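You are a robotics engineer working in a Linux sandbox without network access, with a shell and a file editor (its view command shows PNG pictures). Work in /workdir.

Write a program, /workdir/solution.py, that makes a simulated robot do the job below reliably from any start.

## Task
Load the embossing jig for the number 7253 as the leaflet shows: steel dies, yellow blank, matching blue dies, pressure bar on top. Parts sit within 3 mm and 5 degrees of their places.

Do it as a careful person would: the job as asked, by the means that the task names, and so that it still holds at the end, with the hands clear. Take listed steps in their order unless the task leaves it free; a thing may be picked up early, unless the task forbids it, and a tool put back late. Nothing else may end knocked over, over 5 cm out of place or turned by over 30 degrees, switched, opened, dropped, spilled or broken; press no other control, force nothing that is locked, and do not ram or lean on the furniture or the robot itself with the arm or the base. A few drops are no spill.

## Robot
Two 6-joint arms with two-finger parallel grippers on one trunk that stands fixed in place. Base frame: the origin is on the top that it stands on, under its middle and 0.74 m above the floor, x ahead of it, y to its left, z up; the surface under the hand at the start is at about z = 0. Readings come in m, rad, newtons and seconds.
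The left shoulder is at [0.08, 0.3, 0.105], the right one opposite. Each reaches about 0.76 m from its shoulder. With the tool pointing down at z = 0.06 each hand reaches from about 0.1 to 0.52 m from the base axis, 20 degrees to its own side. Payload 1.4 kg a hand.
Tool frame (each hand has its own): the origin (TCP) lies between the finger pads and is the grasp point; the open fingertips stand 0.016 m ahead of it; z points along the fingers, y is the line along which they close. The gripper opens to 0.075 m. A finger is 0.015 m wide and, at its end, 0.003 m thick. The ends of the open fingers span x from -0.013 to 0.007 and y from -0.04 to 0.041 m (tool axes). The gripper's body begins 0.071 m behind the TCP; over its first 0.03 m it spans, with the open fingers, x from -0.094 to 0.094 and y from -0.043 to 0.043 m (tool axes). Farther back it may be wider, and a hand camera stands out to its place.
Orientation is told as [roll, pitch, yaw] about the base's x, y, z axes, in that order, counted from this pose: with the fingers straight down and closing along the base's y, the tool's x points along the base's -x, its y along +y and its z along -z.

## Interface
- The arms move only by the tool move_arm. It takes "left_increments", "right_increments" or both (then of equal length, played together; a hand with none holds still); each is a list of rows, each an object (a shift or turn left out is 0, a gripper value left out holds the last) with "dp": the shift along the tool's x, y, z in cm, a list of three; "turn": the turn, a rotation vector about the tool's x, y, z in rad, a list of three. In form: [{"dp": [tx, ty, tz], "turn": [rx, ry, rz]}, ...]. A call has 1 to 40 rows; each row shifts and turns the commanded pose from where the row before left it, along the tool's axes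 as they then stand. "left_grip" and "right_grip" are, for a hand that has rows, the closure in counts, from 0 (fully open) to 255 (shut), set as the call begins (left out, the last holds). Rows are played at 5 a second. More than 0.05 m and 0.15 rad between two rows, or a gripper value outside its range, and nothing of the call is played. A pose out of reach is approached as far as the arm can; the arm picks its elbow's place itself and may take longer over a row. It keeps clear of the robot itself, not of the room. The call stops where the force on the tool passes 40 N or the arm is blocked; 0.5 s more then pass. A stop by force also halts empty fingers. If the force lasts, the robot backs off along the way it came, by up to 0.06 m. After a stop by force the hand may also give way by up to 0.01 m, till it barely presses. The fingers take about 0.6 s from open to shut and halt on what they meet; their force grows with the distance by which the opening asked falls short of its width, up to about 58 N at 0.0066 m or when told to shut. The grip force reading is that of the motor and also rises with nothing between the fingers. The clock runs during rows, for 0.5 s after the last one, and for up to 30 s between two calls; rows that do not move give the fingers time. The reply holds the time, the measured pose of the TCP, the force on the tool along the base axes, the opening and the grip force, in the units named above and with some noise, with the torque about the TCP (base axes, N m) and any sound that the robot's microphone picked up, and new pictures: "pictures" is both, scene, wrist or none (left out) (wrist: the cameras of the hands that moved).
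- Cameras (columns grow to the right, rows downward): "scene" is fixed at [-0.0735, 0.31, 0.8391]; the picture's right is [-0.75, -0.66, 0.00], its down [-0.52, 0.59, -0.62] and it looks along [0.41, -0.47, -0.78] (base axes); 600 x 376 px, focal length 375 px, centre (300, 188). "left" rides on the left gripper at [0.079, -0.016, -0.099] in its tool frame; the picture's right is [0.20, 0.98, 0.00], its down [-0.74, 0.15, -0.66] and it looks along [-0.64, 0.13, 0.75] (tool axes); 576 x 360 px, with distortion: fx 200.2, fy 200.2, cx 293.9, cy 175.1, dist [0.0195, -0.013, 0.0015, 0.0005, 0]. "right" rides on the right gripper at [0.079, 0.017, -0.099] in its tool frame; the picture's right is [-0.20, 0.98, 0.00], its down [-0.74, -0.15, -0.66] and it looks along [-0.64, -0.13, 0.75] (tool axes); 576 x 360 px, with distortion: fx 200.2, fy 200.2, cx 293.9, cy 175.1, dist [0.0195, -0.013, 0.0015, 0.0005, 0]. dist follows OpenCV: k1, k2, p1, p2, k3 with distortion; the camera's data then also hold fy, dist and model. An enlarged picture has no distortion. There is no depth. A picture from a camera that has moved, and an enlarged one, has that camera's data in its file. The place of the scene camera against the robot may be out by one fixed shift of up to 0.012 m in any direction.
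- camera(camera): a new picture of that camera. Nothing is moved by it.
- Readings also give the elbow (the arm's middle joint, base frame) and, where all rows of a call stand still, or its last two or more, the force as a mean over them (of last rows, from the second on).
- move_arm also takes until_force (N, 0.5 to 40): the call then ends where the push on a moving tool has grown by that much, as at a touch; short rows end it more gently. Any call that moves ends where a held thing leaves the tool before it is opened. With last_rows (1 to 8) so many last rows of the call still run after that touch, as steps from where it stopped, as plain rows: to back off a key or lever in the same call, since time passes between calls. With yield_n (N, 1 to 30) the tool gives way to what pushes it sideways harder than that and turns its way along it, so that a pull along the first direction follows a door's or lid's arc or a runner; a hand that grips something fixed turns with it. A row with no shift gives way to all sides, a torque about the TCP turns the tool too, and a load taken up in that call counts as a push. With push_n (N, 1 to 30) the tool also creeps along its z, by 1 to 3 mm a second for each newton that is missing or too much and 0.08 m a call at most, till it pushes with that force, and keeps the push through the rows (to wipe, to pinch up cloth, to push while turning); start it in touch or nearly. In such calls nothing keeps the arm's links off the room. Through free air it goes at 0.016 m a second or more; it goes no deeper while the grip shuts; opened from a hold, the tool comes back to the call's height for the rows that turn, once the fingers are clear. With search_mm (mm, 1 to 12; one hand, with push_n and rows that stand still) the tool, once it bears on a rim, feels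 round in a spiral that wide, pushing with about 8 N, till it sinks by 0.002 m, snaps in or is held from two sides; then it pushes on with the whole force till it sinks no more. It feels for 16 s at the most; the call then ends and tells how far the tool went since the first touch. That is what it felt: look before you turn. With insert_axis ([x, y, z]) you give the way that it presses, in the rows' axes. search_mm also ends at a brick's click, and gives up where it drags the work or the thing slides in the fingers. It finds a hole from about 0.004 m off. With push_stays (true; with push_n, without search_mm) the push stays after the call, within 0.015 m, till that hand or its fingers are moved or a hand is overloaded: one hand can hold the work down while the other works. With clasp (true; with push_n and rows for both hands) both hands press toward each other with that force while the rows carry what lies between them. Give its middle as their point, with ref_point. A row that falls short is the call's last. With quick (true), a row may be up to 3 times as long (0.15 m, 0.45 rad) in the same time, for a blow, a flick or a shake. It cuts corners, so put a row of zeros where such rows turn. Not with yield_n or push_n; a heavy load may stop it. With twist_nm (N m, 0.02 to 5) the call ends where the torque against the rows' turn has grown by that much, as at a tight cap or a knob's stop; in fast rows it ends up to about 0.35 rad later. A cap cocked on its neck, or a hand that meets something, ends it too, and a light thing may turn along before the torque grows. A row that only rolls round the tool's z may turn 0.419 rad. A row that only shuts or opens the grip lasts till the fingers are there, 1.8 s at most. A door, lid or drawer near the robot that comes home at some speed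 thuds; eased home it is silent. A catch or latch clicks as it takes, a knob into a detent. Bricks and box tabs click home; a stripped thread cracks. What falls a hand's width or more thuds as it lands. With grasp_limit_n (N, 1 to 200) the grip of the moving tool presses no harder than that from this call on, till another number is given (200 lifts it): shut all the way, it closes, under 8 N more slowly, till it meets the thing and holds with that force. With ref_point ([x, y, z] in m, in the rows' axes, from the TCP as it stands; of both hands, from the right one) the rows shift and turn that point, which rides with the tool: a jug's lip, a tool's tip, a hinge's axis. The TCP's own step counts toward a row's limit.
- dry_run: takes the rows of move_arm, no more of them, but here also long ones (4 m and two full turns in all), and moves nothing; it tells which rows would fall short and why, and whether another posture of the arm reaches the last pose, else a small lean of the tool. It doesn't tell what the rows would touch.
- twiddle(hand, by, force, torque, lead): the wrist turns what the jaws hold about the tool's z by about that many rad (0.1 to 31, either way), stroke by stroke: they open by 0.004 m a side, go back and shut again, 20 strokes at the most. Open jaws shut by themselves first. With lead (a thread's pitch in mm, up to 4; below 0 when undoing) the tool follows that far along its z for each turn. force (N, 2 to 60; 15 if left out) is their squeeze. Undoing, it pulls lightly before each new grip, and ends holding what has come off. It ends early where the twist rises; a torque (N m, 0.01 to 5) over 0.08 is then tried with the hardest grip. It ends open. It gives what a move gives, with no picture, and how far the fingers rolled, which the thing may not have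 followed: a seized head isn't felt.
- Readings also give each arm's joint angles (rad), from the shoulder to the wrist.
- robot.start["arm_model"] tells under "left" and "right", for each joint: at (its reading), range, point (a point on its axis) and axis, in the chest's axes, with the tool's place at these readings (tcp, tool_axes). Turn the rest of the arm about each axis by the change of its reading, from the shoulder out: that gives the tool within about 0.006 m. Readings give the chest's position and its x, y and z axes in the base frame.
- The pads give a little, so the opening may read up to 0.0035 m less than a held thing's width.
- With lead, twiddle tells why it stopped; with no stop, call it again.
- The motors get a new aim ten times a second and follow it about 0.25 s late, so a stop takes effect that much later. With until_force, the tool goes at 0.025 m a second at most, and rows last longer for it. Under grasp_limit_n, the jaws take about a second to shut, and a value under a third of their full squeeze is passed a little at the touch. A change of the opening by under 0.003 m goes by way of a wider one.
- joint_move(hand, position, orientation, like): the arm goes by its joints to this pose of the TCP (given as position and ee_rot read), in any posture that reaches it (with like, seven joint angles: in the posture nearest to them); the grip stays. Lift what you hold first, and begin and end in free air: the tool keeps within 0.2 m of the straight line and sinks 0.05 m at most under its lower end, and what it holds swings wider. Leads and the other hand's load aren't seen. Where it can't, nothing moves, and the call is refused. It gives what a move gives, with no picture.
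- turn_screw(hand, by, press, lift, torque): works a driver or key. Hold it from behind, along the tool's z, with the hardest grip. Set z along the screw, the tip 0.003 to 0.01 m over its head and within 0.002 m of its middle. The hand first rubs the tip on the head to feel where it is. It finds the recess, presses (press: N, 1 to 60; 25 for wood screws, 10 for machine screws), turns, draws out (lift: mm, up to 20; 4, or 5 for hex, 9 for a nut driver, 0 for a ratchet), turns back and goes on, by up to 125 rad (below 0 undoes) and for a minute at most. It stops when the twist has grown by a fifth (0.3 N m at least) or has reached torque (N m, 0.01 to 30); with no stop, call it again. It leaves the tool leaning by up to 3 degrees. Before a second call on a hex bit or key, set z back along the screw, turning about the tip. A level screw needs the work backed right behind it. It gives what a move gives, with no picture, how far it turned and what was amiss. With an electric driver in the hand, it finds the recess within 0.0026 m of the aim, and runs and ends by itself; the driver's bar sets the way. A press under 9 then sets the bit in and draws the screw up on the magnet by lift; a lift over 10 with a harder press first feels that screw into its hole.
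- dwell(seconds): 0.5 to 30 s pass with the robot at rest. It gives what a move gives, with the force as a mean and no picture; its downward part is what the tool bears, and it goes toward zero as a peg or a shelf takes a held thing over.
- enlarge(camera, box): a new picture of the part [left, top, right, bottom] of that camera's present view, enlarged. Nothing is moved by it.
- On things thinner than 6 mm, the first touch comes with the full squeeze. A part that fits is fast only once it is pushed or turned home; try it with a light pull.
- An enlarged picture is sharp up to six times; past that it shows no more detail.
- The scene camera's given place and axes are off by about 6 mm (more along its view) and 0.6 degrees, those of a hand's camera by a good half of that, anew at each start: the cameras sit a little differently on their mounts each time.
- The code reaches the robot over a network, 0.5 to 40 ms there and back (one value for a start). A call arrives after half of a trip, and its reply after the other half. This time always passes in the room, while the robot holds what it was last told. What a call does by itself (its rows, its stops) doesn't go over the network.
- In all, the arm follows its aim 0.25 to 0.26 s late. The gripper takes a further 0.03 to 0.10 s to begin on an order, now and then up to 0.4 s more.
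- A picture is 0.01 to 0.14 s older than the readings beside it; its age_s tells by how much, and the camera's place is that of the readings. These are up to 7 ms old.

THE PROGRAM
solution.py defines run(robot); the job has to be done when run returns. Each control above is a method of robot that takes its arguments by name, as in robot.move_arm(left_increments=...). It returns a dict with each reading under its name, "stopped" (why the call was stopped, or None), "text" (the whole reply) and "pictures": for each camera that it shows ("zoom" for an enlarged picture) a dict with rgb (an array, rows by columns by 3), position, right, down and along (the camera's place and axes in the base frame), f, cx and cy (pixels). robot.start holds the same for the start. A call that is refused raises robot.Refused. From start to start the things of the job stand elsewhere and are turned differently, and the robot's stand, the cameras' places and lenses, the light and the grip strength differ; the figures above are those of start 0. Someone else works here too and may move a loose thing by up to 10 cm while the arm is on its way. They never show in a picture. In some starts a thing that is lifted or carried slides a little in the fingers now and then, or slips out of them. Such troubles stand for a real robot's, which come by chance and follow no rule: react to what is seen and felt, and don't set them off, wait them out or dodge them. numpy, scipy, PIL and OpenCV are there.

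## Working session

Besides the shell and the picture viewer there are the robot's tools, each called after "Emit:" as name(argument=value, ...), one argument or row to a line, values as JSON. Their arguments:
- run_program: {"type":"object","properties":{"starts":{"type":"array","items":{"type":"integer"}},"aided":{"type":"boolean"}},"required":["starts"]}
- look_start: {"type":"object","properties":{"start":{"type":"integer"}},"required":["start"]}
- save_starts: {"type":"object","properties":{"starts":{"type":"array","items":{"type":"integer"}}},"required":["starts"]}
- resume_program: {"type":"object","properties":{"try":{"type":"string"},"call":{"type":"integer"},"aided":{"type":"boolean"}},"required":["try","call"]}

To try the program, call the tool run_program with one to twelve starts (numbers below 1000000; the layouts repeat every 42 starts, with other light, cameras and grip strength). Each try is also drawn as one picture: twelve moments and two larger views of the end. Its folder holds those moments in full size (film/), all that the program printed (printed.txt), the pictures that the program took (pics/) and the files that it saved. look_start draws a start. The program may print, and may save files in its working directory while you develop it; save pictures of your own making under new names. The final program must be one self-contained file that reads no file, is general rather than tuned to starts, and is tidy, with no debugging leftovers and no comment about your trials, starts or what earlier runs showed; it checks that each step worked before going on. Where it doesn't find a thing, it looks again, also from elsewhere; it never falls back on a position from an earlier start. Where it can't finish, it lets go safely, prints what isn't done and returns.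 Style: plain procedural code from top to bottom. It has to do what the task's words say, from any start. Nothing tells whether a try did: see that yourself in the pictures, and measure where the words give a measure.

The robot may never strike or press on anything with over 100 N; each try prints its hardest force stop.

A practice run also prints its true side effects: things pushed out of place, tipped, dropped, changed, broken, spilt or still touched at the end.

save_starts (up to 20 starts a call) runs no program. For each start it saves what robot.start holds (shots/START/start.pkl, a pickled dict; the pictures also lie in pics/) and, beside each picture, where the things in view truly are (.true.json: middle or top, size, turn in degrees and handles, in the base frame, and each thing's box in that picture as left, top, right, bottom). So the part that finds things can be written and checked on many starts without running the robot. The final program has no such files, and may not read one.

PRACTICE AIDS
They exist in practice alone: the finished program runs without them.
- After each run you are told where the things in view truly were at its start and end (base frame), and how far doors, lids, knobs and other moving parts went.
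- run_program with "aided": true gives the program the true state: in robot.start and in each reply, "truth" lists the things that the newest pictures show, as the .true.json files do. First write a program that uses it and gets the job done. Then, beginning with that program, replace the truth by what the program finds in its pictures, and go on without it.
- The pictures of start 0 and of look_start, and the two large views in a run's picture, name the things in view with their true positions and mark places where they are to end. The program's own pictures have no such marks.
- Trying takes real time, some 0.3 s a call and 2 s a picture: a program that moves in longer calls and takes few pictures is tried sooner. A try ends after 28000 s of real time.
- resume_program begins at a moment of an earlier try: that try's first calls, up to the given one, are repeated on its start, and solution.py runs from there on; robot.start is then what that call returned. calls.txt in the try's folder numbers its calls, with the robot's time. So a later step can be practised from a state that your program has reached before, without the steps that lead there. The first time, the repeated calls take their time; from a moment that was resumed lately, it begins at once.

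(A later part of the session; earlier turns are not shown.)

```bash
cd /workdir/dev; cat src/c_motion.py src/d_plan.py
```

```text
# ---------------------------------------------------------------- the robot's state

# The model holds for each arm six joint offsets, two rates of sag and a shift, then the jig's x, y and yaw.
ARM_GUESS = [0, -0.005, 0.008, 0, 0, 0, 0.015, -0.003, 0, 0, -0.003]
ARM_DOUBT = [0.012, 0.012, 0.015, 0.035, 0.035, 0.04, 0.006, 0.005, 0.003, 0.003, 0.003]


class Trouble(Exception):
    """A step has not worked."""


def read_pose(reading, hand):
    return pose(Rotation.from_euler('xyz', reading[hand + '_ee_rot']).as_matrix() @ DOWN, reading[hand + '_position'])


def first_model(start):
    """The first guess at the model and its covariance. At the start the fingertips are read about right."""
    mix = np.eye(25)
    for first, hand in zip((0, 11), HANDS):
        tool = read_pose(start, hand)
        mix[first + 8:first + 11, first:first + 8] = np.transpose(
            [(tool - true_pose(1e-5 * e, hand, joints_for(hand, tool)))[:3, 3] for e in np.eye(25)[first:first + 8]]) / 1e-5
    return mix @ (ARM_GUESS * 2 + [0, 0, 0]), mix @ np.diag(np.square(ARM_DOUBT * 2 + [1, 1, 3])) @ mix.T


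def new_bot(robot):
    """All that the program knows. traces holds the last known poses of the things that are missing."""
    start = robot.start
    bot = SimpleNamespace(robot=robot, reading=start, arms={}, lenses={}, things={}, traces={}, loaded={}, held=None,
                          tried=[], duds=[], floor=np.zeros(FLOOR.shape[:2], np.float32))
    bot.model, bot.doubt = first_model(start)
    for camera, picture in start['pictures'].items():
        bot.lenses[camera] = SimpleNamespace(pose=picture_pose(picture), f=picture['f'], cast=np.zeros(2),
                                             centre=np.array([picture['cx'], picture['cy']]),
                                             size=np.array(picture['rgb'].shape[1::-1]))
    for hand in HANDS:
        tool = read_pose(start, hand)
        bot.arms[hand] = SimpleNamespace(command=tool, side=np.zeros(6), trim=np.zeros(6), parked=False,
                                         mount=inverse(tool) @ bot.lenses[hand].pose)
    return bot


def forget(bot, name):
    bot.traces[name] = bot.things.pop(name)


def joint_errors(model, hand, joints):
    """How far the true joints are from their readings: fixed offsets, and the sag under the arm's weight."""
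    errors = model[11 * HANDS.index(hand):]
    forearm = FOREARM * np.sin(joints[1] + joints[2] - KINK)
    return errors[:6] + [0, errors[6] * (2 * UPPER_ARM * np.sin(joints[1]) + forearm), errors[7] * forearm, 0, 0, 0]


def arm_shift(model, hand):
    return model[11 * HANDS.index(hand):][8:11]


def true_pose(model, hand, joints):
    return shifted(forward(hand, joints + joint_errors(model, hand, joints)), arm_shift(model, hand))


def read_joints(bot, hand):
    return joints_for(hand, read_pose(bot.reading, hand))


def tool_pose(bot, hand):
    return true_pose(bot.model, hand, read_joints(bot, hand))


def motor_joints(bot, hand, tool):
    joints = joints_for(hand, shifted(tool, -arm_shift(bot.model, hand)))
    return joints - joint_errors(bot.model, hand, joints)


def radius_of(hand, frame):
    return np.linalg.norm(frame[:2, 3] - BASE[hand][:2])


def at_radius(hand, frame, radius):
    return shifted(frame, unit(np.r_[frame[:2, 3] - BASE[hand][:2], 0]) * (radius - radius_of(hand, frame)))


def leeway(bot, hand, tool):
    """The angle by which the joints, read and true, keep off their limits; below zero the pose is out of reach."""
    read, true = motor_joints(bot, hand, tool), joints_for(hand, at_radius(hand, tool, radius_of(hand, tool) + 0.003))
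    least = joints_for(hand, shifted(tool, -arm_shift(bot.model, hand)))[2] - LIMITS[2, 0]
    return min(least, np.min([read - LIMITS[:, 0], LIMITS[:, 1] - read]),
               np.min([true - LIMITS[:, 0], LIMITS[:, 1] - true]) + 0.035)


def opening(bot, hand):
    return bot.reading[hand + '_gripper_width']


def learn(bot, hand, name, found, z):
    """Corrects the model by the sight of a thing that lies level at height z; the jig also keeps its place.

    Returns the thing's pose under the corrected model.
    """
    joints, in_tool = read_joints(bot, hand), inverse(tool_pose(bot, hand)) @ found.pose

    def misfit(model):
        frame = true_pose(model, hand, joints) @ in_tool
        return np.r_[frame[:2, 3] - model[-3:-1], frame[2, 3] - z, -frame[1, 2], frame[0, 2],
                     wrap(yaw_of(frame) - model[-1])]

    used = list(range(6)) if name == 'jig' else [2, 3, 4]
    noise = (4 * found.error + np.diag(np.square([0.0013] * 3 + [0.006] * 3)))[np.ix_(used, used)]
    slopes = np.transpose([misfit(bot.model + 1e-5 * e) - misfit(bot.model) for e in np.eye(25)])[used] / 1e-5
    error = misfit(bot.model)[used]

    def surprise():
        return error @ np.linalg.solve(slopes @ bot.doubt @ slopes.T + noise, error)

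    if name == 'jig' and surprise() > 25:
        bot.doubt[-3:, -3:] += np.eye(3)
    if surprise() < 40:
        gain = bot.doubt @ slopes.T @ np.linalg.inv(slopes @ bot.doubt @ slopes.T + noise)
        bot.model, bot.doubt = bot.model - gain @ error, bot.doubt - gain @ slopes @ bot.doubt
        bot.doubt += np.diag(np.square(([0.0004] * 8 + [0.0001] * 3) * 2 + [0.0003, 0.0003, 0.001]))
    return tool_pose(bot, hand) @ in_tool


def look(bot, camera, points=None):
    """A new view from a camera: all that it sees, or enlarged so that it just shows these points."""
    lens = bot.lenses[camera]
    if camera in HANDS:
        lens.pose = tool_pose(bot, camera) @ bot.arms[camera].mount
    middle, half = lens.size / 2, lens.size / 2
    if points is not None:
        pixels = np.clip(project(lens, points), 0, lens.size)
        half = half * np.clip((np.ptp(pixels, axis=0) / lens.size).max(), 1 / 6, 1)
        middle = np.clip((pixels.min(0) + pixels.max(0)) / 2, half, lens.size - half)
    box = [int(value) for value in np.round([*(middle - half), *(middle + half)])]
    view = make_view(bot.robot.enlarge(camera=camera, box=box)['pictures']['zoom'], lens.pose, lens.cast)
    view.clear[:3], view.clear[-3:], view.clear[:, :3], view.clear[:, -3:] = 0, 0, 0, 0
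    if camera in HANDS:
        cover_hand(view, tool_pose(bot, camera), opening(bot, camera))
    return view


# ---------------------------------------------------------------- moving

def between(start, goal, step, angle):
    """Poses along the straight way to the goal, the goal included."""
    shift, turn = goal[:3, 3] - start[:3, 3], turn_of(inverse(start) @ goal)
    count = max(1, int(np.ceil(max(np.linalg.norm(shift) / step, np.linalg.norm(turn) / angle))))
    return [pose(start[:3, :3] @ rotation(turn * s), start[:3, 3] + shift * s) for s in np.arange(1, count + 1) / count]


def row_to(start, goal):
    step = inverse(start) @ goal
    return {'dp': (100 * step[:3, 3]).tolist(), 'turn': turn_of(step).tolist()}


def play(bot, hand, rows, width=None, **options):
    if width is not None:
        options[hand + '_grip'] = int(round(255 * (1 - np.clip(width, 0, OPEN) / OPEN)))
    bot.arms[hand].parked = False
    for first in range(0, len(rows), 40):
        bot.reading = bot.robot.move_arm(**{hand + '_increments': rows[first:first + 40]}, **options)
        if bot.reading['stopped']:
            bot.arms[hand].command = read_pose(bot.reading, hand)
            raise Trouble(f"the {hand} arm was stopped: {bot.reading['stopped']}")


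def move(bot, hand, goals, width=None, step=0.03, rest=1, free=True):
    """Takes the tool through the goals, leading each joint by its friction. In free air it learns what else lags."""
    arm, here, last, rows = bot.arms[hand], tool_pose(bot, hand), read_joints(bot, hand), []
    for goal in goals:
        for frame in between(here, goal, step, 0.12):
            wanted = motor_joints(bot, hand, frame)
            arm.side, last = np.clip(arm.side + (wanted - last) / 0.0015, -1, 1), wanted
            for command in between(arm.command, forward(hand, wanted + arm.trim + FRICTION * arm.side), 0.045, 0.145):
                rows.append(row_to(arm.command, command))
                arm.command = command
        here = goal
    play(bot, hand, rows + [{}] * rest, width)
    if free:
        if distance(tool_pose(bot, hand), here) > 0.025:
            arm.command, arm.trim = read_pose(bot.reading, hand), np.zeros(6)
            raise Trouble(f'the {hand} arm has not got to its goal')
        arm.trim = np.clip(arm.trim + 0.7 * (last - read_joints(bot, hand)), -0.04, 0.04)


def lower(bot, hand, goal, step, up=(0, 0, 1)):
    """Comes down on a line through the goal step by step, so that friction keeps each joint on one side."""
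    height = max(tool_pose(bot, hand)[2, 3] - goal[2, 3], 0)
    for rest in np.linspace(height, 0, int(np.ceil(height / step)) + 1)[1:]:
        if tool_pose(bot, hand)[2, 3] - goal[2, 3] > rest + 0.0005:
            move(bot, hand, [shifted(goal, np.multiply(up, rest / up[2]))], step=0.012)


def sink(bot, hand, goal):
    """Goes down toward the goal until it is there or rests on something, pressing only lightly."""
    lead = 0.008
    while lead < 0.015:
        height = tool_pose(bot, hand)[2, 3] - goal[2, 3]
        if height < 0.002:
            return
        move(bot, hand, [raised(goal, max(height - lead, 0.007 - lead))], step=0.003, rest=2, free=False)
        if tool_pose(bot, hand)[2, 3] - goal[2, 3] > height - 0.0015:
            lead += 0.005


def lift(bot, hand, height):
    """Raises the hand, straight up as far as the arm reaches."""
    here = tool_pose(bot, hand)
    move(bot, hand, [within_reach(bot, hand, raised(here, height * s)) for s in (0.1, 0.4, 0.7, 1)], step=0.008)


def grip(bot, hand, width, **options):
    play(bot, hand, [{}] * 5, width, **options)


# ---------------------------------------------------------------- keeping clear

CELL = 0.004
FLOOR = ground((0.4, 0), (0.6, 1.0), CELL, 0)
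GRIPPER = np.array([*product(np.linspace(-0.094, 0.03, 9), np.linspace(-0.045, 0.045, 7), [-0.071]),
                    *product((0.048, 0.064, 0.08, 0.096), np.linspace(-0.034, 0.034, 5), [-0.083])])
WRIST_MOTOR = np.array([*product((-0.1, -0.065), (-0.03, 0, 0.03), (-0.03, 0.03))])


def cells(points):
    return np.clip(np.round((points[..., :2] - FLOOR[0, 0, :2]) / CELL).astype(np.int32), 0,
                   np.array(FLOOR.shape[1::-1], np.int32) - 1)


def stamp(heights, points, height):
    area = cv2.fillConvexPoly(np.zeros(heights.shape, np.uint8), cv2.convexHull(cells(points)), 1) > 0
    heights[area] = np.maximum(heights[area], height)


def map_floor(bot, views):
    """The heights of all that is not part of the job: low things, the white leaflet, the wall behind the table."""
    table, white = (np.max([cv2.morphologyEx(np.uint8(overhead(view, view.maps[colour], FLOOR) > 0.5),
                                             cv2.MORPH_OPEN, disc(least)) for view in views], 0)
                    for colour, least in (('table', 7), ('white', 1)))
    for name, frame in bot.things.items():
        stamp(table, apply(frame, corners(name, 0.014)), 1)
    other = cv2.morphologyEx(1 - table, cv2.MORPH_OPEN, disc(5))
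    sheet = cv2.morphologyEx(other & white, cv2.MORPH_CLOSE, disc(13)) & other & (FLOOR[..., 0] > 0.2)
    sheet = cv2.dilate(cv2.morphologyEx(sheet, cv2.MORPH_OPEN, disc(23)), disc(61)) & other
    depth = CELL * cv2.distanceTransform(cv2.morphologyEx(sheet, cv2.MORPH_OPEN, disc(15)), cv2.DIST_L2, 3)
    bot.floor = np.float32(np.maximum(0.028 * other, np.minimum(3 * depth, 0.27)))
    labels = cv2.connectedComponents(table)[1]
    top = np.zeros(table.shape)
    stamp(top, FLOOR[labels == 1 + np.bincount(labels.ravel())[1:].argmax()], 1)
    bot.floor[np.maximum.accumulate(top, axis=1) > top] = 1
    for place, radius, height in ((BASE['left'], 0.04, 0.15), (BASE['right'], 0.04, 0.15), (np.zeros(3), 0.03, 0.6)):
        bot.floor[np.linalg.norm(FLOOR[..., :2] - place[:2], axis=2) < radius] = height


def obstacles(bot, without, margin):
    """A map of the heights of all things but these, each widened by the margin."""
    heights = bot.floor.copy()
    frames = {name: frame for name, frame in bot.things.items() if name not in without}
    if 'jig' in frames:
        frames.update({name: frames['jig'] @ seat for name, seat in bot.loaded.items()})
        for x, y, radius, _, top in PINS:
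            stamp(heights, apply(frames['jig'], np.c_[rectangle(radius, radius) + [x, y], np.zeros(4)]), FEET + top)
    for name, frame in frames.items():
        box = apply(frame, corners(name))
        stamp(heights, box, box[:, 2].max() + RELIEF)
    return cv2.dilate(heights, disc(2 * round(margin / CELL) + 1))


def hand_points(hand, tool, width):
    """Points on the fingers, the gripper's body, the camera and the motor that stands out from the wrist."""
    sections = [(0.013, -0.006, 0.003, 0.003), (0.0, -0.013, 0.009, 0.007), (-0.02, -0.02, 0.015, 0.014),
                (-0.045, -0.035, 0.022, 0.025)]
    fingers = [(x, side * (width / 2 + y), z) for z, back, front, thick in sections
               for side in (-1, 1) for x in (back, (back + front) / 2, front) for y in (0, thick)]
    wrist = forward(hand, joints_for(hand, tool) * [1, 1, 1, 1, 0, 0])
    return np.vstack([apply(tool, fingers), apply(tool, GRIPPER), apply(wrist, WRIST_MOTOR - TOOL)])


def part_points(name):
    width, length, _ = SIZE[kind_of(name)]
    return np.vstack([*ground((0, 0), (width / 2, length / 2), min(width / 4, 0.009), 0), corners(name)])


def value_at(image, points):
    at = cells(points)
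    return image[at[..., 1], at[..., 0]]


def clearance(heights, points):
    return (points[:, 2] - value_at(heights, points)).min()


def within_reach(bot, hand, frame):
    """The pose, drawn toward the arm's base as far as it takes."""
    for pull in np.arange(0, 0.2, 0.005):
        nearer = at_radius(hand, frame, radius_of(hand, frame) - pull)
        if leeway(bot, hand, nearer) > 0.03:
            return nearer
    return frame


def levelled(tool, held):
    """The tool's pose, tilted so that the part that it holds is level."""
    up = (tool @ held)[:3, 2]
    return pose(rotation(unit(np.cross(up, [0, 0, 1])) * np.arccos(np.clip(up[2], -1, 1))) @ tool[:3, :3], tool[:3, 3])


def upper_hull(values):
    hull = []
    for i, value in enumerate(values):
        while len(hull) > 1 and ((values[hull[-1]] - values[hull[-2]]) * (i - hull[-2])
                                 <= (value - values[hull[-2]]) * (hull[-1] - hull[-2])):
            hull.pop()
        hull.append(i)
    return np.interp(np.arange(len(values)), hull, values[hull])


def by_joints(hand, first, last):
    count = 2 + int(np.max(abs(last - first) * [25, 25, 25, 15, 15, 10]))
    return [forward(hand, first + s * (last - first)) for s in np.linspace(0, 1, count)]


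def route(bot, hand, start, goal, width, name=None, held=None):
    """Poses that take the hand, and a part held level, over the obstacles and no higher; None if there is no way."""
< truncated lines 325-391 >
...art + s * (joints - start) for s in np.linspace(0, 1, 2 + int(8 * abs(joints - start).max()))]
    move(bot, hand, [true_pose(bot.model, hand, q) for q in path[1:]], width, step=0.04, rest=2)


def rise(bot, hand):
    """Draws the hand in and lifts it above all things."""
    if tool_pose(bot, hand)[2, 3] < 0.2 or radius_of(hand, tool_pose(bot, hand)) > 0.3:
        base, roll = read_joints(bot, hand)[[0, 5]]
        joints = drawn_in(base, np.clip(roll, -1.8, 1.8))
        if way_to(bot, hand, forward(hand, joints), None):
            travel(bot, hand, forward(hand, joints))
        else:
            lift(bot, hand, 0.07)
            swing_to(bot, hand, joints)


def park(bot, hand):
    """Takes a hand out of the other one's way and view."""
    if not bot.arms[hand].parked:
        rise(bot, hand)
        swing_to(bot, hand, drawn_in(1.1 * SIDE[hand]))
        bot.arms[hand].parked = True


def other_hand(hand):
    return HANDS[1 - HANDS.index(hand)]


# ---------------------------------------------------------------- choosing grasps and places

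FINGERTIP, FINGERTIP_RADIUS, HOVER, FAR = np.array([-0.002, 0, 0.009]), 0.007, 0.016, 0.63


@lru_cache(None)
def grasps(kind, face):
    """The ways to hold a part that has this face up: the tool's pose in the part's frame and how wide it opens.

    The blank is held off its middle, so that the camera sees its end, and the bar tilted so that it sees a hole.
    A snug grasp opens less, for narrow places; a shallow one takes the blank from the bare table.
    """
    foot, (width, length, height) = stance(kind, face)
    die, shifts, found = kind in DIES, {'blank': [0.05], 'bar': [-0.004]}.get(kind, [0, 0.018]), []
    for quarter, pitch, lean, skew, shift, snug, shallow in product(
            (1, 3, 0, 2) if die else (1, 3), (0, 10, -10, 20, -20, 28, 35, -35, 40, 44), (0, 6, -6, 12, -12),
            (0, 15, -15, 30, -30) if die else (0,), shifts, (0, 1), (0, 1) if kind == 'blank' else (0,)):
        across, aside = quarter % 2 == 1, shift - shifts[0]
        if (not across and (skew or aside or lean)) or ((snug or shallow) and (skew or lean)):
            continue
        span = width / np.cos(np.radians(skew)) + 0.02 * np.tan(np.radians(abs(skew))) if across else length
        wide, slant = min(span + (0.009 if snug else 0.013 if lean else 0.02), OPEN), np.sin(np.radians(abs(lean)))
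        low = max(0.003, 0.0005 + slant * wide / 2, height / 2 - FINGERTIP_RADIUS) + 0.003 * snug
        if kind == 'blank':
            low = -0.001 if shallow else -0.005 - slant * span / 2
        heading = rz(quarter * np.pi / 2)
        axes = heading @ rz(np.radians(skew)) @ rx(np.radians(lean)) @ ry(-np.radians(pitch)) @ DOWN
        tool = foot @ pose(axes, heading @ [-shift, 0, low + FINGERTIP_RADIUS] - axes @ FINGERTIP)
        cost = ((pitch + 2) / 18) ** 2 + abs(lean) / 3 + abs(skew) / 6 + aside / 0.005 + 7 * snug
        cost += (0 if across else 2) + (kind == 'bar') * 3 * ramp(pitch, 10, -10)
        found.append(SimpleNamespace(cost=cost, tool=tool, wide=wide, span=width if across else length, up=foot[:3, 2],
                                     shallow=shallow,
                                     square=face == 3 and not (skew or aside or (lean and kind != 'blank'))))
    return found


def laying(name, held):
    """(cost, pose as it is let go, pose at rest) for putting a held part down with its top as far up as can be.

    A die that was found on its side is tilted till it falls flat; one found upside down is stood on its side.
    """
    for cost, face, slack in ((0, 3, 0.87), (15, 1, 0.28), (15, -1, 0.28), (30, -3, 0.3), (30, 2, 0.1), (30, -2, 0.1)):
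        rest = inverse(stance(name, face)[0])
        tool = rest @ inverse(held)
        pitch = np.arctan2(tool[2, 0], -tool[2, 2])
        excess = pitch - np.clip(pitch, -0.72, 0.72)
        if abs(tool[2, 1]) < 0.4 and abs(excess) < slack:
            tilted = tool @ pose(ry(-excess)) @ held
            box = apply(tilted, corners(name))
            return cost + 8 * abs(excess) * (1 + 4 * (face != 3)), shifted(tilted, -np.r_[box.mean(0)[:2], box[:, 2].min()]), rest
    return 60, np.eye(4), np.eye(4)


def tops_for(name):
    """The heights at which a part passes the tops of posts or pins on its way down."""
    return {'bar': [POST_TOP], 'blank': [POST_TOP, PIN_TOP]}.get(name, [PIN_TOP])


def in_jig(name, slot, held):
    """The tool's pose in the jig's frame that seats the part. The blank goes in with the fingertips level."""
    if name == 'blank':
        lean = np.arctan2(held[1, 2], held[1, 0])
        lean = lean - np.pi * round(lean / np.pi)
        slot = raised(slot, SIZE['blank'][0] / 2 * abs(np.sin(lean))) @ pose(ry(lean))
    return slot @ inverse(held)


def slot_for(bot, hand, name, held, spare=0.04):
    """(cost, slot) for the best way to put a part that is held so into the jig, or None."""
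    options = []
    for slot in slots(name):
        seated = in_jig(name, slot, held)
        if abs(seated[0 if kind_of(name) in DIES else 1, 1]) < 0.97 or seated[2, 2] > -np.cos(0.53):
            continue
        tool = bot.things['jig'] @ seated
        hover = raised(tool, tops_for(name)[0] - slot[2, 3] + HOVER)
        room = min(leeway(bot, hand, tool), leeway(bot, hand, hover))
        if room > spare and clearance(bot.floor, hand_points(hand, tool, 0.04)) > 0.005:
            stretch = ramp(motor_joints(bot, hand, hover)[2], 0.9, 0.65)
            options.append((0.1 / room + 6 * stretch + 2 * ramp(radius_of(hand, tool), 0.2, 0.12), slot))
    return min(options, key=lambda option: option[0], default=None)


def base_gap(hand, points):
    """How far these points keep from the room that the robot guards round an arm's base: a column on a plate."""
    x, y, z = (points - BASE[hand] * [1, 1, 0]).T
    column, plate = [np.hypot(x, y) - 0.066, z - 0.115], [abs(x - 0.015) - 0.03, abs(y) - 0.108, z - 0.055]
    return min(np.max(column, 0).min(), np.max(plate, 0).min())


def pick_cost(bot, hand, name, frame, grasp, heights):
    """What it costs to take a part at this pose with this grasp, or None where that can't be done."""
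    tool = frame @ grasp.tool
    room = leeway(bot, hand, tool)
    if room < 0.025 or leeway(bot, hand, raised(tool, 0.022)) < 0.015:
        return None
    if name == 'blank' and grasp.shallow != (apply(frame, grasp.tool[:3, 3] * [1, 1, 0])[2] < 0.007):
        return None
    points = hand_points(hand, tool, grasp.wide)
    overlap = np.maximum(value_at(heights, points) - points[:, 2] - 0.002 * (points[:, 2] < 0.02), 0)
    if overlap.max() > 0.03:
        return None
    used = sum(name == other and hand == arm and grasp is tried for other, arm, tried in bot.tried)
    cramped = 40 * ramp(min(base_gap(arm, points) for arm in HANDS), 0.025, -0.015)
    return (grasp.cost + 0.05 / room + 2 * ramp(radius_of(hand, tool), 0.2, 0.12) + cramped + 3 * used
            + (20 + 500 * overlap.max() + 200 * overlap.sum() if overlap.any() else 0))


def direct_grasps(bot, name):
    """(cost, hand, grasp, slot) for the grasps with which a hand can put the part into the jig."""
    found = []
    for hand, grasp in product(HANDS, grasps(kind_of(name), 3)):
        place = slot_for(bot, hand, name, inverse(grasp.tool)) if grasp.square else None
        if place:
            found.append((place[0], hand, grasp, place[1]))
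    return found


def resting_places(bot, hand, name, held):
    """Free places on the table for a held part, best first by how well it can be taken from there to the jig."""
    wide, near = obstacles(bot, [name], 0.022), obstacles(bot, [name], 0.004)
    _, tilted, rest = laying(name, held)
    onward = direct_grasps(bot, name) if face_up(rest) == 3 else [
        (laying(name, inverse(grasp.tool))[0], arm, grasp, None)
        for arm, grasp in product(HANDS, grasps(kind_of(name), face_up(rest)))]
    onward.sort(key=lambda way: way[0] + way[2].cost)
    onward = [way for arm in HANDS for way in [way for way in onward if way[1] == arm][:6]]
    footprint, hold, places = part_points(name), tilted @ inverse(held), []
    for x, y, yaw in product(np.arange(0.14, 0.58, 0.03), np.arange(-0.6, 0.61, 0.03), np.arange(12) * np.pi / 6):
        frame = lying(x, y, 0, yaw)
        tool = frame @ hold
        if not 0.2 < radius_of(hand, frame) < 0.56 or clearance(wide, apply(frame, footprint)) < 0:
            continue
        if leeway(bot, hand, raised(tool, 0.04)) < 0.06 or leeway(bot, hand, tool) < 0.06:
            continue
        if clearance(near, hand_points(hand, raised(tool, 0.004), 0.06)) < 0:
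            continue
        costs = [(cost, pick_cost(bot, arm, name, frame @ rest, grasp, near)) for cost, arm, grasp, _ in onward
                 if radius_of(arm, frame) < 0.58]
        cost = min([a + b for a, b in costs if b is not None], default=90)
        places.append((cost + 3 * distance(frame, bot.things[name]) + 2 * distance(frame, bot.things['jig']), frame))
    return [frame for _, frame in sorted(places, key=lambda place: place[0])]


def over_slot(bot, name, slot, held, height=None):
    """The tool's pose that holds the part over its slot at a height in the jig's frame, or clear of the pins."""
    height = tops_for(name)[0] + HOVER if height is None else height
    return raised(bot.things['jig'] @ in_jig(name, slot, held), height - slot[2, 3])


def viewpoint(bot, hand, name, grasp):
    """A pose above a grasp from which the camera sees the whole part."""
    tool = raised(bot.things[name] @ grasp.tool, 0.04 if kind_of(name) in DIES else 0.07)
    if kind_of(name) not in DIES:
        ahead = unit(tool[:3, 0] * [1, 1, 0])
        beyond = apply(inverse(tool) @ bot.things[name], corners(name))[:, 0].max() - 0.04
        tool = shifted(tool, ahead * max(beyond, 0) / (ahead @ tool[:3, 0]))
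    gap = clearance(obstacles(bot, [], 0.008), hand_points(hand, tool, grasp.wide))
    return within_reach(bot, hand, raised(tool, np.clip(0.01 - gap, 0, 0.04)))


def choose_grasp(bot, name):
    """(hand, grasp) to take a part straight on to the jig if that is easy, else by way of the table; or None."""
    frame, heights, options = bot.things[name], obstacles(bot, [name], 0.004), []
    direct = {(hand, id(grasp)): (cost, slot) for cost, hand, grasp, slot in direct_grasps(bot, name)}
    for hand, grasp in product(HANDS, grasps(kind_of(name), face_up(frame))):
        cost = pick_cost(bot, hand, name, frame, grasp, heights) if radius_of(hand, frame) < 0.75 else None
        if cost is not None:
            detour = (40 if name == 'blank' else 6) + laying(name, inverse(grasp.tool))[0]
            onward, slot = direct.get((hand, id(grasp)), (detour, None))
            options.append((cost + onward, hand, grasp, slot))
    doubtful = []
    for _, hand, grasp, slot in sorted(options, key=lambda option: option[0])[:30]:
        tool, held = frame @ grasp.tool, inverse(grasp.tool)
        above = within_reach(bot, hand, raised(tool, 0.04))
        if slot is not None and not route(bot, hand, above, over_slot(bot, name, slot, held), grasp.span, name, held):
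            continue
        path = way_to(bot, hand, viewpoint(bot, hand, name, grasp), grasp.wide)
        if path:
            park(bot, other_hand(hand))
            if clear_of_robot(bot, hand, path + [tool], 0.012):
                return hand, grasp
            doubtful.append((hand, grasp, path + [tool]))
    for spare, (hand, grasp, path) in product((0.004, -0.004, -0.015), doubtful):
        if bot.arms[other_hand(hand)].parked and clear_of_robot(bot, hand, path, spare):
            return hand, grasp
    return None


def pushing(hand, point, roll, tilt):
    """The pose of a tool that leans out from the arm's base, with its shut fingertips low and through this point."""
    axes = rz(np.arctan2(*(point - BASE[hand])[1::-1])) @ ry(-tilt) @ rz(roll) @ DOWN
    return pose(axes, point - axes @ [0, 0, 0.016 - (point[2] - 0.006) / np.cos(tilt)])


def stroke_for(bot, hand, touch, way, length, back, heights):
    """The tool's poses for a push that begins a little way back from the point of touch, or None."""
    for tilt, roll in product(np.arange(0.1, 1.1, 0.03), (1.5, -1.5)):
        first = pushing(hand, touch - back * way, roll, tilt)
        if leeway(bot, hand, at_radius(hand, raised(first, 0.02), radius_of(hand, first) + 0.004)) > 0.04:
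            stroke = [pushing(hand, touch + s * way, roll, tilt) for s in np.arange(-back, length + 0.004, 0.008)]
            points = np.vstack([hand_points(hand, tool, 0) for tool in stroke[::2] + stroke[-1:]])
            points[points[:, 2] > 0.018, 2] -= 0.005
            if clearance(heights, points) > 0 and all(leeway(bot, hand, tool) > 0.04 for tool in stroke):
                return stroke
    return None


def pushes_from(bot, hand, name, frame, heights):
    """(shift, stroke) for the pushes on a long side of a die, aimed a little ahead of its middle."""
    foot, width = foot_of(name, frame), stance(name, face_up(frame))[1][0]
    for side, slant, length in product((-1, 1), np.radians([0, 15, -15, 30, -30]), (0.03, 0.06)):
        way = foot[:3, :3] @ [-side * np.cos(slant), np.sin(slant), 0]
        swept = np.vstack([apply(frame, part_points(name)) + s * length * way for s in np.linspace(0.2, 1, 9)])
        if value_at(heights, swept).max() == 0 and radius_of(hand, shifted(frame, length * way)) < max(FAR, radius_of(hand, frame)):
            touch = apply(foot, [side * (width / 2 + 0.006), -0.75 * width * np.tan(slant), 0.012])
            back = 0.012 + 0.016 * max(side * foot[:3, 0] @ unit(touch - BASE[hand]), 0)
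            stroke = stroke_for(bot, hand, touch, way, length, back, heights)
            if stroke:
                yield length * way, stroke


def choose_push(bot, name):
    """(hand, stroke, shift) for the first of the pushes that take a die to where it is easy to grasp, or None."""
    start, heights = bot.things[name], obstacles(bot, [name], 0.004)
    hand = min(HANDS, key=lambda hand: radius_of(hand, start))
    plain, wide = [way for way in grasps(kind_of(name), face_up(start)) if way.cost < 5], obstacles(bot, [name], 0.01)
    queue, seen = [(0, 0, start, None)], []
    while queue and len(seen) < 30:
        _, count, frame, first = queue.pop(int(np.argmin([entry[0] for entry in queue])))
        if any(distance(frame, other) < 0.012 for other in seen):
            continue
        seen.append(frame)
        if first and any((pick_cost(bot, hand, name, frame, grasp, wide) or 99) < 12 for grasp in plain):
            return first
        for shift, stroke in pushes_from(bot, hand, name, frame, heights):
            moved = shifted(frame, shift)
            if first or way_to(bot, hand, within_reach(bot, hand, raised(stroke[0], 0.03)), 0):
                queue.append((abs(radius_of(hand, moved) - 0.4) + 0.02 * count, count + 1, moved,
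                              first or (hand, stroke, shift)))
    return None
```

```bash
cd /workdir/dev; sed -n 105,180p src/d_plan.py
```

```text
    return [forward(hand, first + s * (last - first)) for s in np.linspace(0, 1, count)]


def route(bot, hand, start, goal, width, name=None, held=None):
    """Poses that take the hand, and a part held level, over the obstacles and no higher; None if there is no way."""
    load = np.zeros((0, 3)) if name is None else apply(held, part_points(name))
    swing = by_joints(hand, joints_for(hand, start), joints_for(hand, goal))
    if name is not None and tilt_of(goal @ held) < 0.1:
        swing = [levelled(frame, held) for frame in swing]
    spare = min(0.012, leeway(bot, hand, start) - 0.004)
    for margin, aside in ((0.02, 0.012), (0.012, 0.008), (0.005, 0.004)):
        heights = obstacles(bot, [name], aside)
        for widest in (1.0, 0.48, 0.42, 0.36, 0.3, 0.24):
            arc = [at_radius(hand, frame, np.clip(radius_of(hand, frame), 0.17, widest)) for frame in swing]
            path = [start] + between(start, arc[0], 0.012, 0.1) + arc[1:] + between(arc[-1], goal, 0.012, 0.1)
            z = np.array([frame[2, 3] for frame in path])
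            lowest = z + margin - [clearance(heights, np.vstack([hand_points(hand, frame, width), apply(frame, load)]))
                                   for frame in path]
            lifts = np.maximum(upper_hull(lowest) - z, 0)
            path = [raised(frame, lift) for frame, lift in zip(path, lifts)]
            if max(lifts[0], lifts[-1]) < 0.07 and all(leeway(bot, hand, frame) > spare for frame in path[1:]):
                return path + [goal]
    return None


def thinned(path, step):
    """The path with poses about a step apart, slower and with a halt at either end."""
    kept = [path[0], path[0]]
    for i, frame in enumerate(path[1:-2], 1):
        stride = step * min(1, 0.3 + 0.15 * min(i, len(path) - 2 - i))
        if distance(kept[-1], frame) > stride or np.linalg.norm(turn_of(inverse(kept[-1]) @ frame)) > 3.5 * stride:
            kept.append(frame)
    return kept + [path[-2], path[-2], path[-1]]


def clear_of_robot(bot, hand, path, spare):
    """Whether the robot itself lets the arm follow a path, with so much to spare where it comes near its base."""
    path = [path[i] for i in np.unique(np.linspace(0, len(path) - 1, 20).astype(int))]
    path = [at_radius(hand, frame, radius_of(hand, frame) - spare * (radius_of(hand, frame) < 0.17))
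            for frame in path if radius_of(hand, frame) < 0.5]
    poses = [bot.arms[hand].command] + [forward(hand, motor_joints(bot, hand, frame)) for frame in path]
    rows = [row_to(a, b) for a, b in zip(poses, poses[1:])]
    return not rows or 'fall short' not in bot.robot.dry_run(**{hand + '_increments': rows})['text']


def drawn_in(base, roll=0.0):
    """A high posture close to the arm's base."""
    return np.array([base, -0.45, 1.75, 1.45, 0, roll])


def way_to(bot, hand, goal, width):
    """The route from where the hand is, with what it holds. A parked arm turns toward the goal before it reaches out."""
    load = (bot.held.name, bot.held.pose) if bot.held and bot.held.hand == hand else ()
    lead = [tool_pose(bot, hand)]
    if bot.arms[hand].parked:
        lead = by_joints(hand, joints_for(hand, lead[0]), drawn_in(joints_for(hand, goal)[0]))
    path = route(bot, hand, lead[-1], goal, max(opening(bot, hand), width or 0), *load)
    return path and lead[:-1] + path


def travel(bot, hand, goal, width=None):
    path = way_to(bot, hand, goal, width)
    if path is None:
        raise Trouble(f'the {hand} arm has no clear way')
    bot.arms[hand].trim = np.clip(bot.arms[hand].trim, -0.015, 0.015)
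    move(bot, hand, thinned(path, 0.016 if bot.held else 0.022), width, step=0.04)


def swing_to(bot, hand, joints):
    """Goes to a posture high above all things by way of the joints; an empty hand opens."""
    start, width = read_joints(bot, hand), None if bot.held and bot.held.hand == hand else OPEN
    path = [start + s * (joints - start) for s in np.linspace(0, 1, 2 + int(8 * abs(joints - start).max()))]
    move(bot, hand, [true_pose(bot.model, hand, q) for q in path[1:]], width, step=0.04, rest=2)


def rise(bot, hand):
```

```bash
cd /workdir/dev; cat src/e_job.py
```

```text
# ---------------------------------------------------------------- looking round

ON_TABLE = [0.03, 0.03, 0.008, 0.02, 0.02, 0.3]
ANYHOW = [0.03, 0.03, 0.03, 0.08, 0.08, 0.3]
FALLEN = [0.02, 0.02, 0.02, 0.08, 0.08, 0.08]
TUMBLED = [0.03, 0.03, 0.02, 0.25, 0.25, 0.3]
# Rounds of a search: the side to which the hand is swung, the turns of the arm's base, the hand's pitch.
ROUNDS = [(1, (1.2, 0.65, 0.1, -0.45), -0.3), (-1, (0.6, 0.1, -0.4, -0.9), -0.5), (1, (1.6, 0.9, 0.35, -0.2), -0.6)]


def rest_height(name):
    return {'jig': FEET, 'blank': BATTEN}.get(name, 0.0)


def lookout(base, side, shoulder=-0.35, pitch=-0.3):
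    """A high posture with the hand swung to one side so that its camera looks down."""
    return np.array([base, shoulder, np.pi + pitch - shoulder - 1.45, 1.45, -0.62 * side, 1.57 * side])


def find_mount(bot, hand):
    """Corrects the camera's place on the hand by where it sees the two fingertips."""
    arm, rays = bot.arms[hand], {}
    for base in (0.0, 0.4, -0.3, 0.7, 0.2, -0.5, 0.55):
        swing_to(bot, hand, lookout(base * SIDE[hand], SIDE[hand]))
        tips = {side: np.array([0.006, side * (opening(bot, hand) / 2 + 0.002), 0.013]) for side in (-1, 1)}
        tool = tool_pose(bot, hand)
        view = look(bot, hand, apply(tool, [tips[-1] - [0, 0.025, 0], tips[1] + [0, 0.025, 0]]))
        for side, tip in tips.items():
            ray = fingertip(view, apply(tool, tip))
            if ray is not None:
                rays[side] = np.eye(3) - np.outer(*[arm.mount[:3, :3] @ ray] * 2)
        if len(rays) == 2:
            place = np.linalg.solve(sum(rays.values()), sum(rays[side] @ tips[side] for side in rays))
            if np.linalg.norm(place - arm.mount[:3, 3]) < 0.016:
                arm.mount = pose(arm.mount[:3, :3], place)
                return
            rays = {}
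    print(f'The {hand} camera has not seen its fingertips; its place is taken as given.')


def screens_for(bot, name):
    """The parts that may stand between a camera and this thing."""
    screens = {other: frame for other, frame in bot.things.items() if other not in (name, 'jig')}
    if name != 'jig' and 'jig' in bot.things:
        screens.update({other: bot.things['jig'] @ seat for other, seat in bot.loaded.items() if other != name})
    return {other: frame for other, frame in screens.items()
            if name not in bot.things or distance(frame, bot.things[name]) < 0.3}


def fit_thing(bot, views, name, guess, spread, doubt, pinned=False):
    return fit(views, name, guess, spread, doubt, bot.loaded if name == 'jig' else {}, screens_for(bot, name), pinned)


def fit_around(bot, views, name, guess, spread, doubt, rings=2):
    """Fits from the guess and, as long as the fit is poor, from places ever farther round it."""
    fits = []
    for x, y in sorted(product(range(-rings, rings + 1), repeat=2), key=np.linalg.norm):
        fits.append(fit_thing(bot, views, name, guess @ pose(place=[x * doubt, y * doubt, 0]), spread, doubt))
        if fits[-1].quality > 0.62:
            break
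    return max(fits, key=lambda found: found.quality)


def laid_down(view, name, frame):
    """A pose seen from afar, moved along the line of sight to the height at which the thing lies."""
    foot, z = foot_of(name, frame)[:3, 3], rest_height(name)
    ray = foot + [0, 0, stance(name, face_up(frame))[1][2]] - view.pose[:3, 3]
    return settled(name, shifted(frame, ray * (z - foot[2]) / ray[2]), z)


def identify(view, kind, spot):
    """The name of the die that lies near a spot and its fit, or None twice."""
    _, name, guess = best_match(view, [f'{kind} {digit}' for digit in NUMBER], pose(place=spot), 0.03, range(0, 360, 8))
    agreement, name, guess = read_digit(view, kind, fit([view], name, guess, ON_TABLE, 0.005).pose)
    found = fit([view], name, guess, ON_TABLE, 0.003) if agreement > 0.65 else None
    return (name, found) if found and found.quality > 0.4 else (None, None)


def is_level(name, frame, slack=1):
    """Whether a part at this pose lies level, with any face up, on the table or on its batten."""
    foot = foot_of(name, frame)
    return tilt_of(foot) < 0.06 * slack and foot[2, 3] < rest_height(name) + 0.008 * slack


def shows(view, name, found):
    """Whether a fit is that of this part. A die must show its digit the right way round, or none if it is hidden."""
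    kind, side = kind_of(name), facing(name, apply(inverse(found.pose), view.pose[:3, 3]))
    if kind not in DIES:
        return found.quality > 0.5
    agreement, seen, frame = read_digit(view, kind, found.pose)
    if side == 0 or (side, kind) == (-1, 'steel'):
        return found.quality > 0.55 and agreement < 0.45
    return found.quality > 0.42 and agreement > (0.65 if face_up(frame) == 3 else 0.55) and seen == name and np.allclose(frame, found.pose)


def fit_tumbled(bot, view, name, guess):
    """The pose of a part, fitted from a level guess that is turned and tilted this way and that, or None."""
    top, die = pose(place=[0, 0, SIZE[kind_of(name)][2]]), kind_of(name) in DIES
    guesses = [guess @ top @ pose(rx(pitch) @ ry(roll) @ rz(flip)) @ inverse(top)
               for pitch in ((0, -0.4, 0.4) if die else (0, -0.12, 0.12, -0.25, 0.25))
               for roll in ((0,) if name == 'bar' else (0, -0.5, 0.5)) for flip in ((0, np.pi) if die else (0,))]
    guesses, spread = (guesses, TUMBLED) if face_up(guess) == 3 else (flips(name, guess), FALLEN)
    fits = [fit_thing(bot, [view], name, frame, spread, 0.006) for frame in guesses]
    for rough in sorted(fits, key=lambda found: -found.quality)[:4]:
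        found = fit_thing(bot, [view], name, rough.pose, spread, 0.004)
        if shows(view, name, found) and foot_of(name, found.pose)[2, 3] > -0.02:
            return found.pose
    return None


def search_near(bot, camera, name, place, reach):
    """Looks round a place for a part that may have fallen over, lean on something or lie on top of it."""
    kind, (x, y), wide = kind_of(name), place[:2], reach + SIZE[kind_of(name)][1] / 2
    view = look(bot, camera, np.array(list(product((x - wide, x + wide), (y - wide, y + wide), (0.02,)))))
    others = {other: frame for other, frame in screens_for(bot, name).items() if kind_of(other) == kind}
    turns, close = range(0, 360, 8) if kind in DIES else range(0, 180, 3), None
    for face, heights in [(3, (0, 0.018)), (3, (0.036, 0.055))] + [(1, (0, 0.02)), (-3, (0, 0.02)), (2, (0,))] * (kind in DIES):
        guess = max((best_match(view, [name], lying(x, y, z, 0) @ inverse(stance(name, face)[0]), reach, turns, others)
                     for z in heights), key=lambda match: match[0])[2]
        if close is None or not visible(close, apply(guess, corners(name, 0.008)), {}).all():
            close = look(bot, camera, apply(guess, corners(name, 0.025)))
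        frame = fit_tumbled(bot, close, name, guess)
        if frame is not None:
            far = distance(close.pose, frame) > 0.3
            bot.things[name] = laid_down(close, name, frame) if far and is_level(name, frame, 2) else frame
            return


def scan(bot, camera, wanted):
    """Looks for those of the wanted things that are missing in what one camera sees now; returns that view."""
    wide = look(bot, camera)
    for name in wanted:
        if name != 'jig' and name in bot.traces and name not in bot.things:
            if visible(wide, apply(bot.traces[name], corners(name)), {}).mean() > 0.5:
                search_near(bot, camera, name, bot.traces[name][:3, 3], 0.1)
    missing = [name for name in wanted if name not in bot.things]
    for name in [name for name in missing if name in ('jig', 'blank', 'bar')]:
        best = 0.6
        for guess in long_guesses(wide, name, rest_height(name)):
            close = look(bot, camera, apply(guess, corners(name, 0.025)))
            for flip in (0, np.pi) if name == 'jig' else (0,):
                found = fit_thing(bot, [close], name, guess @ pose(rz(flip)), ANYHOW, 0.012)
                if found.quality > best and (name != 'jig' or shows_stripe(close, found.pose)):
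                    best, bot.things[name] = found.quality, laid_down(wide, name, found.pose)
    for kind in sorted({kind_of(name) for name in missing} & set(DIES)):
        for spot in die_spots(wide, kind):
            known = [frame[:3, 3] for name, frame in bot.things.items() if kind_of(name) in DIES]
            if any(np.linalg.norm(place[:2] - spot[:2]) < 0.035 for place in known) or is_dud(bot, spot):
                continue
            close = look(bot, camera, spot + np.array(list(product((-0.055, 0.055), (-0.055, 0.055), (0.01,)))))
            name, found = identify(close, kind, spot)
            if name and name not in bot.loaded:
                bot.things[name] = laid_down(close, name, found.pose)
            else:
                bot.duds.append(spot)
                for name in missing:
                    if kind_of(name) == kind and name in bot.traces and name not in bot.things:
                        search_near(bot, camera, name, spot, 0.025)
            if all(name in bot.things for name in missing if kind_of(name) == kind):
                break
    return wide


def is_dud(bot, spot):
    """Whether a spot is on the robot or has twice been looked at in vain."""
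    on_robot = np.linalg.norm(spot) < 0.06 or (spot[0] < 0.1 and 0.17 < abs(spot[1]) < 0.43)
    return on_robot or sum(np.linalg.norm(dud - spot) < 0.025 for dud in bot.duds) > 1


def sweep(bot, wanted, thorough=False):
    """Looks over the table from above, hand after hand, and with the scene camera; returns the hands' views."""
    views = []
    for side, bases, pitch in ROUNDS:
        bot.duds = []
        for hand in HANDS:
            park(bot, other_hand(hand))
            rise(bot, hand)
            for base in bases:
                swing_to(bot, hand, lookout(base * SIDE[hand], side * SIDE[hand], pitch=pitch))
                views.append(scan(bot, hand, wanted))
                if not thorough and all(name in bot.things for name in wanted):
                    return views
        if not all(name in bot.things for name in wanted):
            scan(bot, 'scene', wanted)
        if all(name in bot.things for name in wanted):
            break
    return views


def find(bot, name):
    for camera in [hand for hand in HANDS if not bot.arms[hand].parked] + ['scene']:
        if name not in bot.things:
            scan(bot, camera, [name])
    if name not in bot.things:
        sweep(bot, [name])
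    if name not in bot.things:
        raise Trouble(f'the {name} is nowhere to be seen')


def calibrate(bot, hand):
    """Learns the arm's joint errors from views of the jig out of several high postures."""
    for side, shoulder in ((1, -0.45), (1, 0.15), (-1, 0.0), (-1, -0.45)):
        options = []
        for base, pitch, tilt in product(np.arange(-1.0, 1.3, 0.1), (-0.25, -0.45, -0.65), (0.35, 0.6, 0.85)):
            joints = lookout(base * SIDE[hand], side * SIDE[hand], shoulder, pitch)
            joints[4] = np.sign(joints[4]) * tilt
            tool = forward(hand, joints)
            seen = apply(inverse(tool @ bot.arms[hand].mount), bot.things['jig'][:3, 3])
            if tool[2, 3] > 0.3 and np.linalg.norm(tool[:2, 3]) > 0.17:
                options.append((np.linalg.norm(unit(seen) - [0, -0.33, 0.94]) + 0.5 * seen[2], tuple(joints)))
        swing_to(bot, hand, np.array(min(options)[1]))
        known = bot.things['jig']
        guess = min(long_guesses(look(bot, hand), 'jig', FEET), key=lambda frame: distance(frame, known), default=known)
        guess = guess @ pose(rz(np.pi * (np.cos(yaw_of(guess) - yaw_of(known)) < 0)))
        close = look(bot, hand, apply(guess, corners('jig', 0.025)))
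        found = fit_around(bot, [close], 'jig', best_match(close, ['jig'], guess, 0.04, range(-8, 9, 2))[2], ANYHOW, 0.012, 1)
        if found.quality > 0.6:
            bot.things['jig'] = learn(bot, hand, 'jig', found, FEET)
    park(bot, hand)


def survey(bot):
    """Finds the jig, calibrates both arms on it, then finds the parts and maps all else."""
    for hand in HANDS:
        rise(bot, hand)
        find_mount(bot, hand)
        park(bot, hand)
    find(bot, 'jig')
    for hand in HANDS:
        calibrate(bot, hand)
    map_floor(bot, sweep(bot, ORDER, thorough=True))
    return True
```

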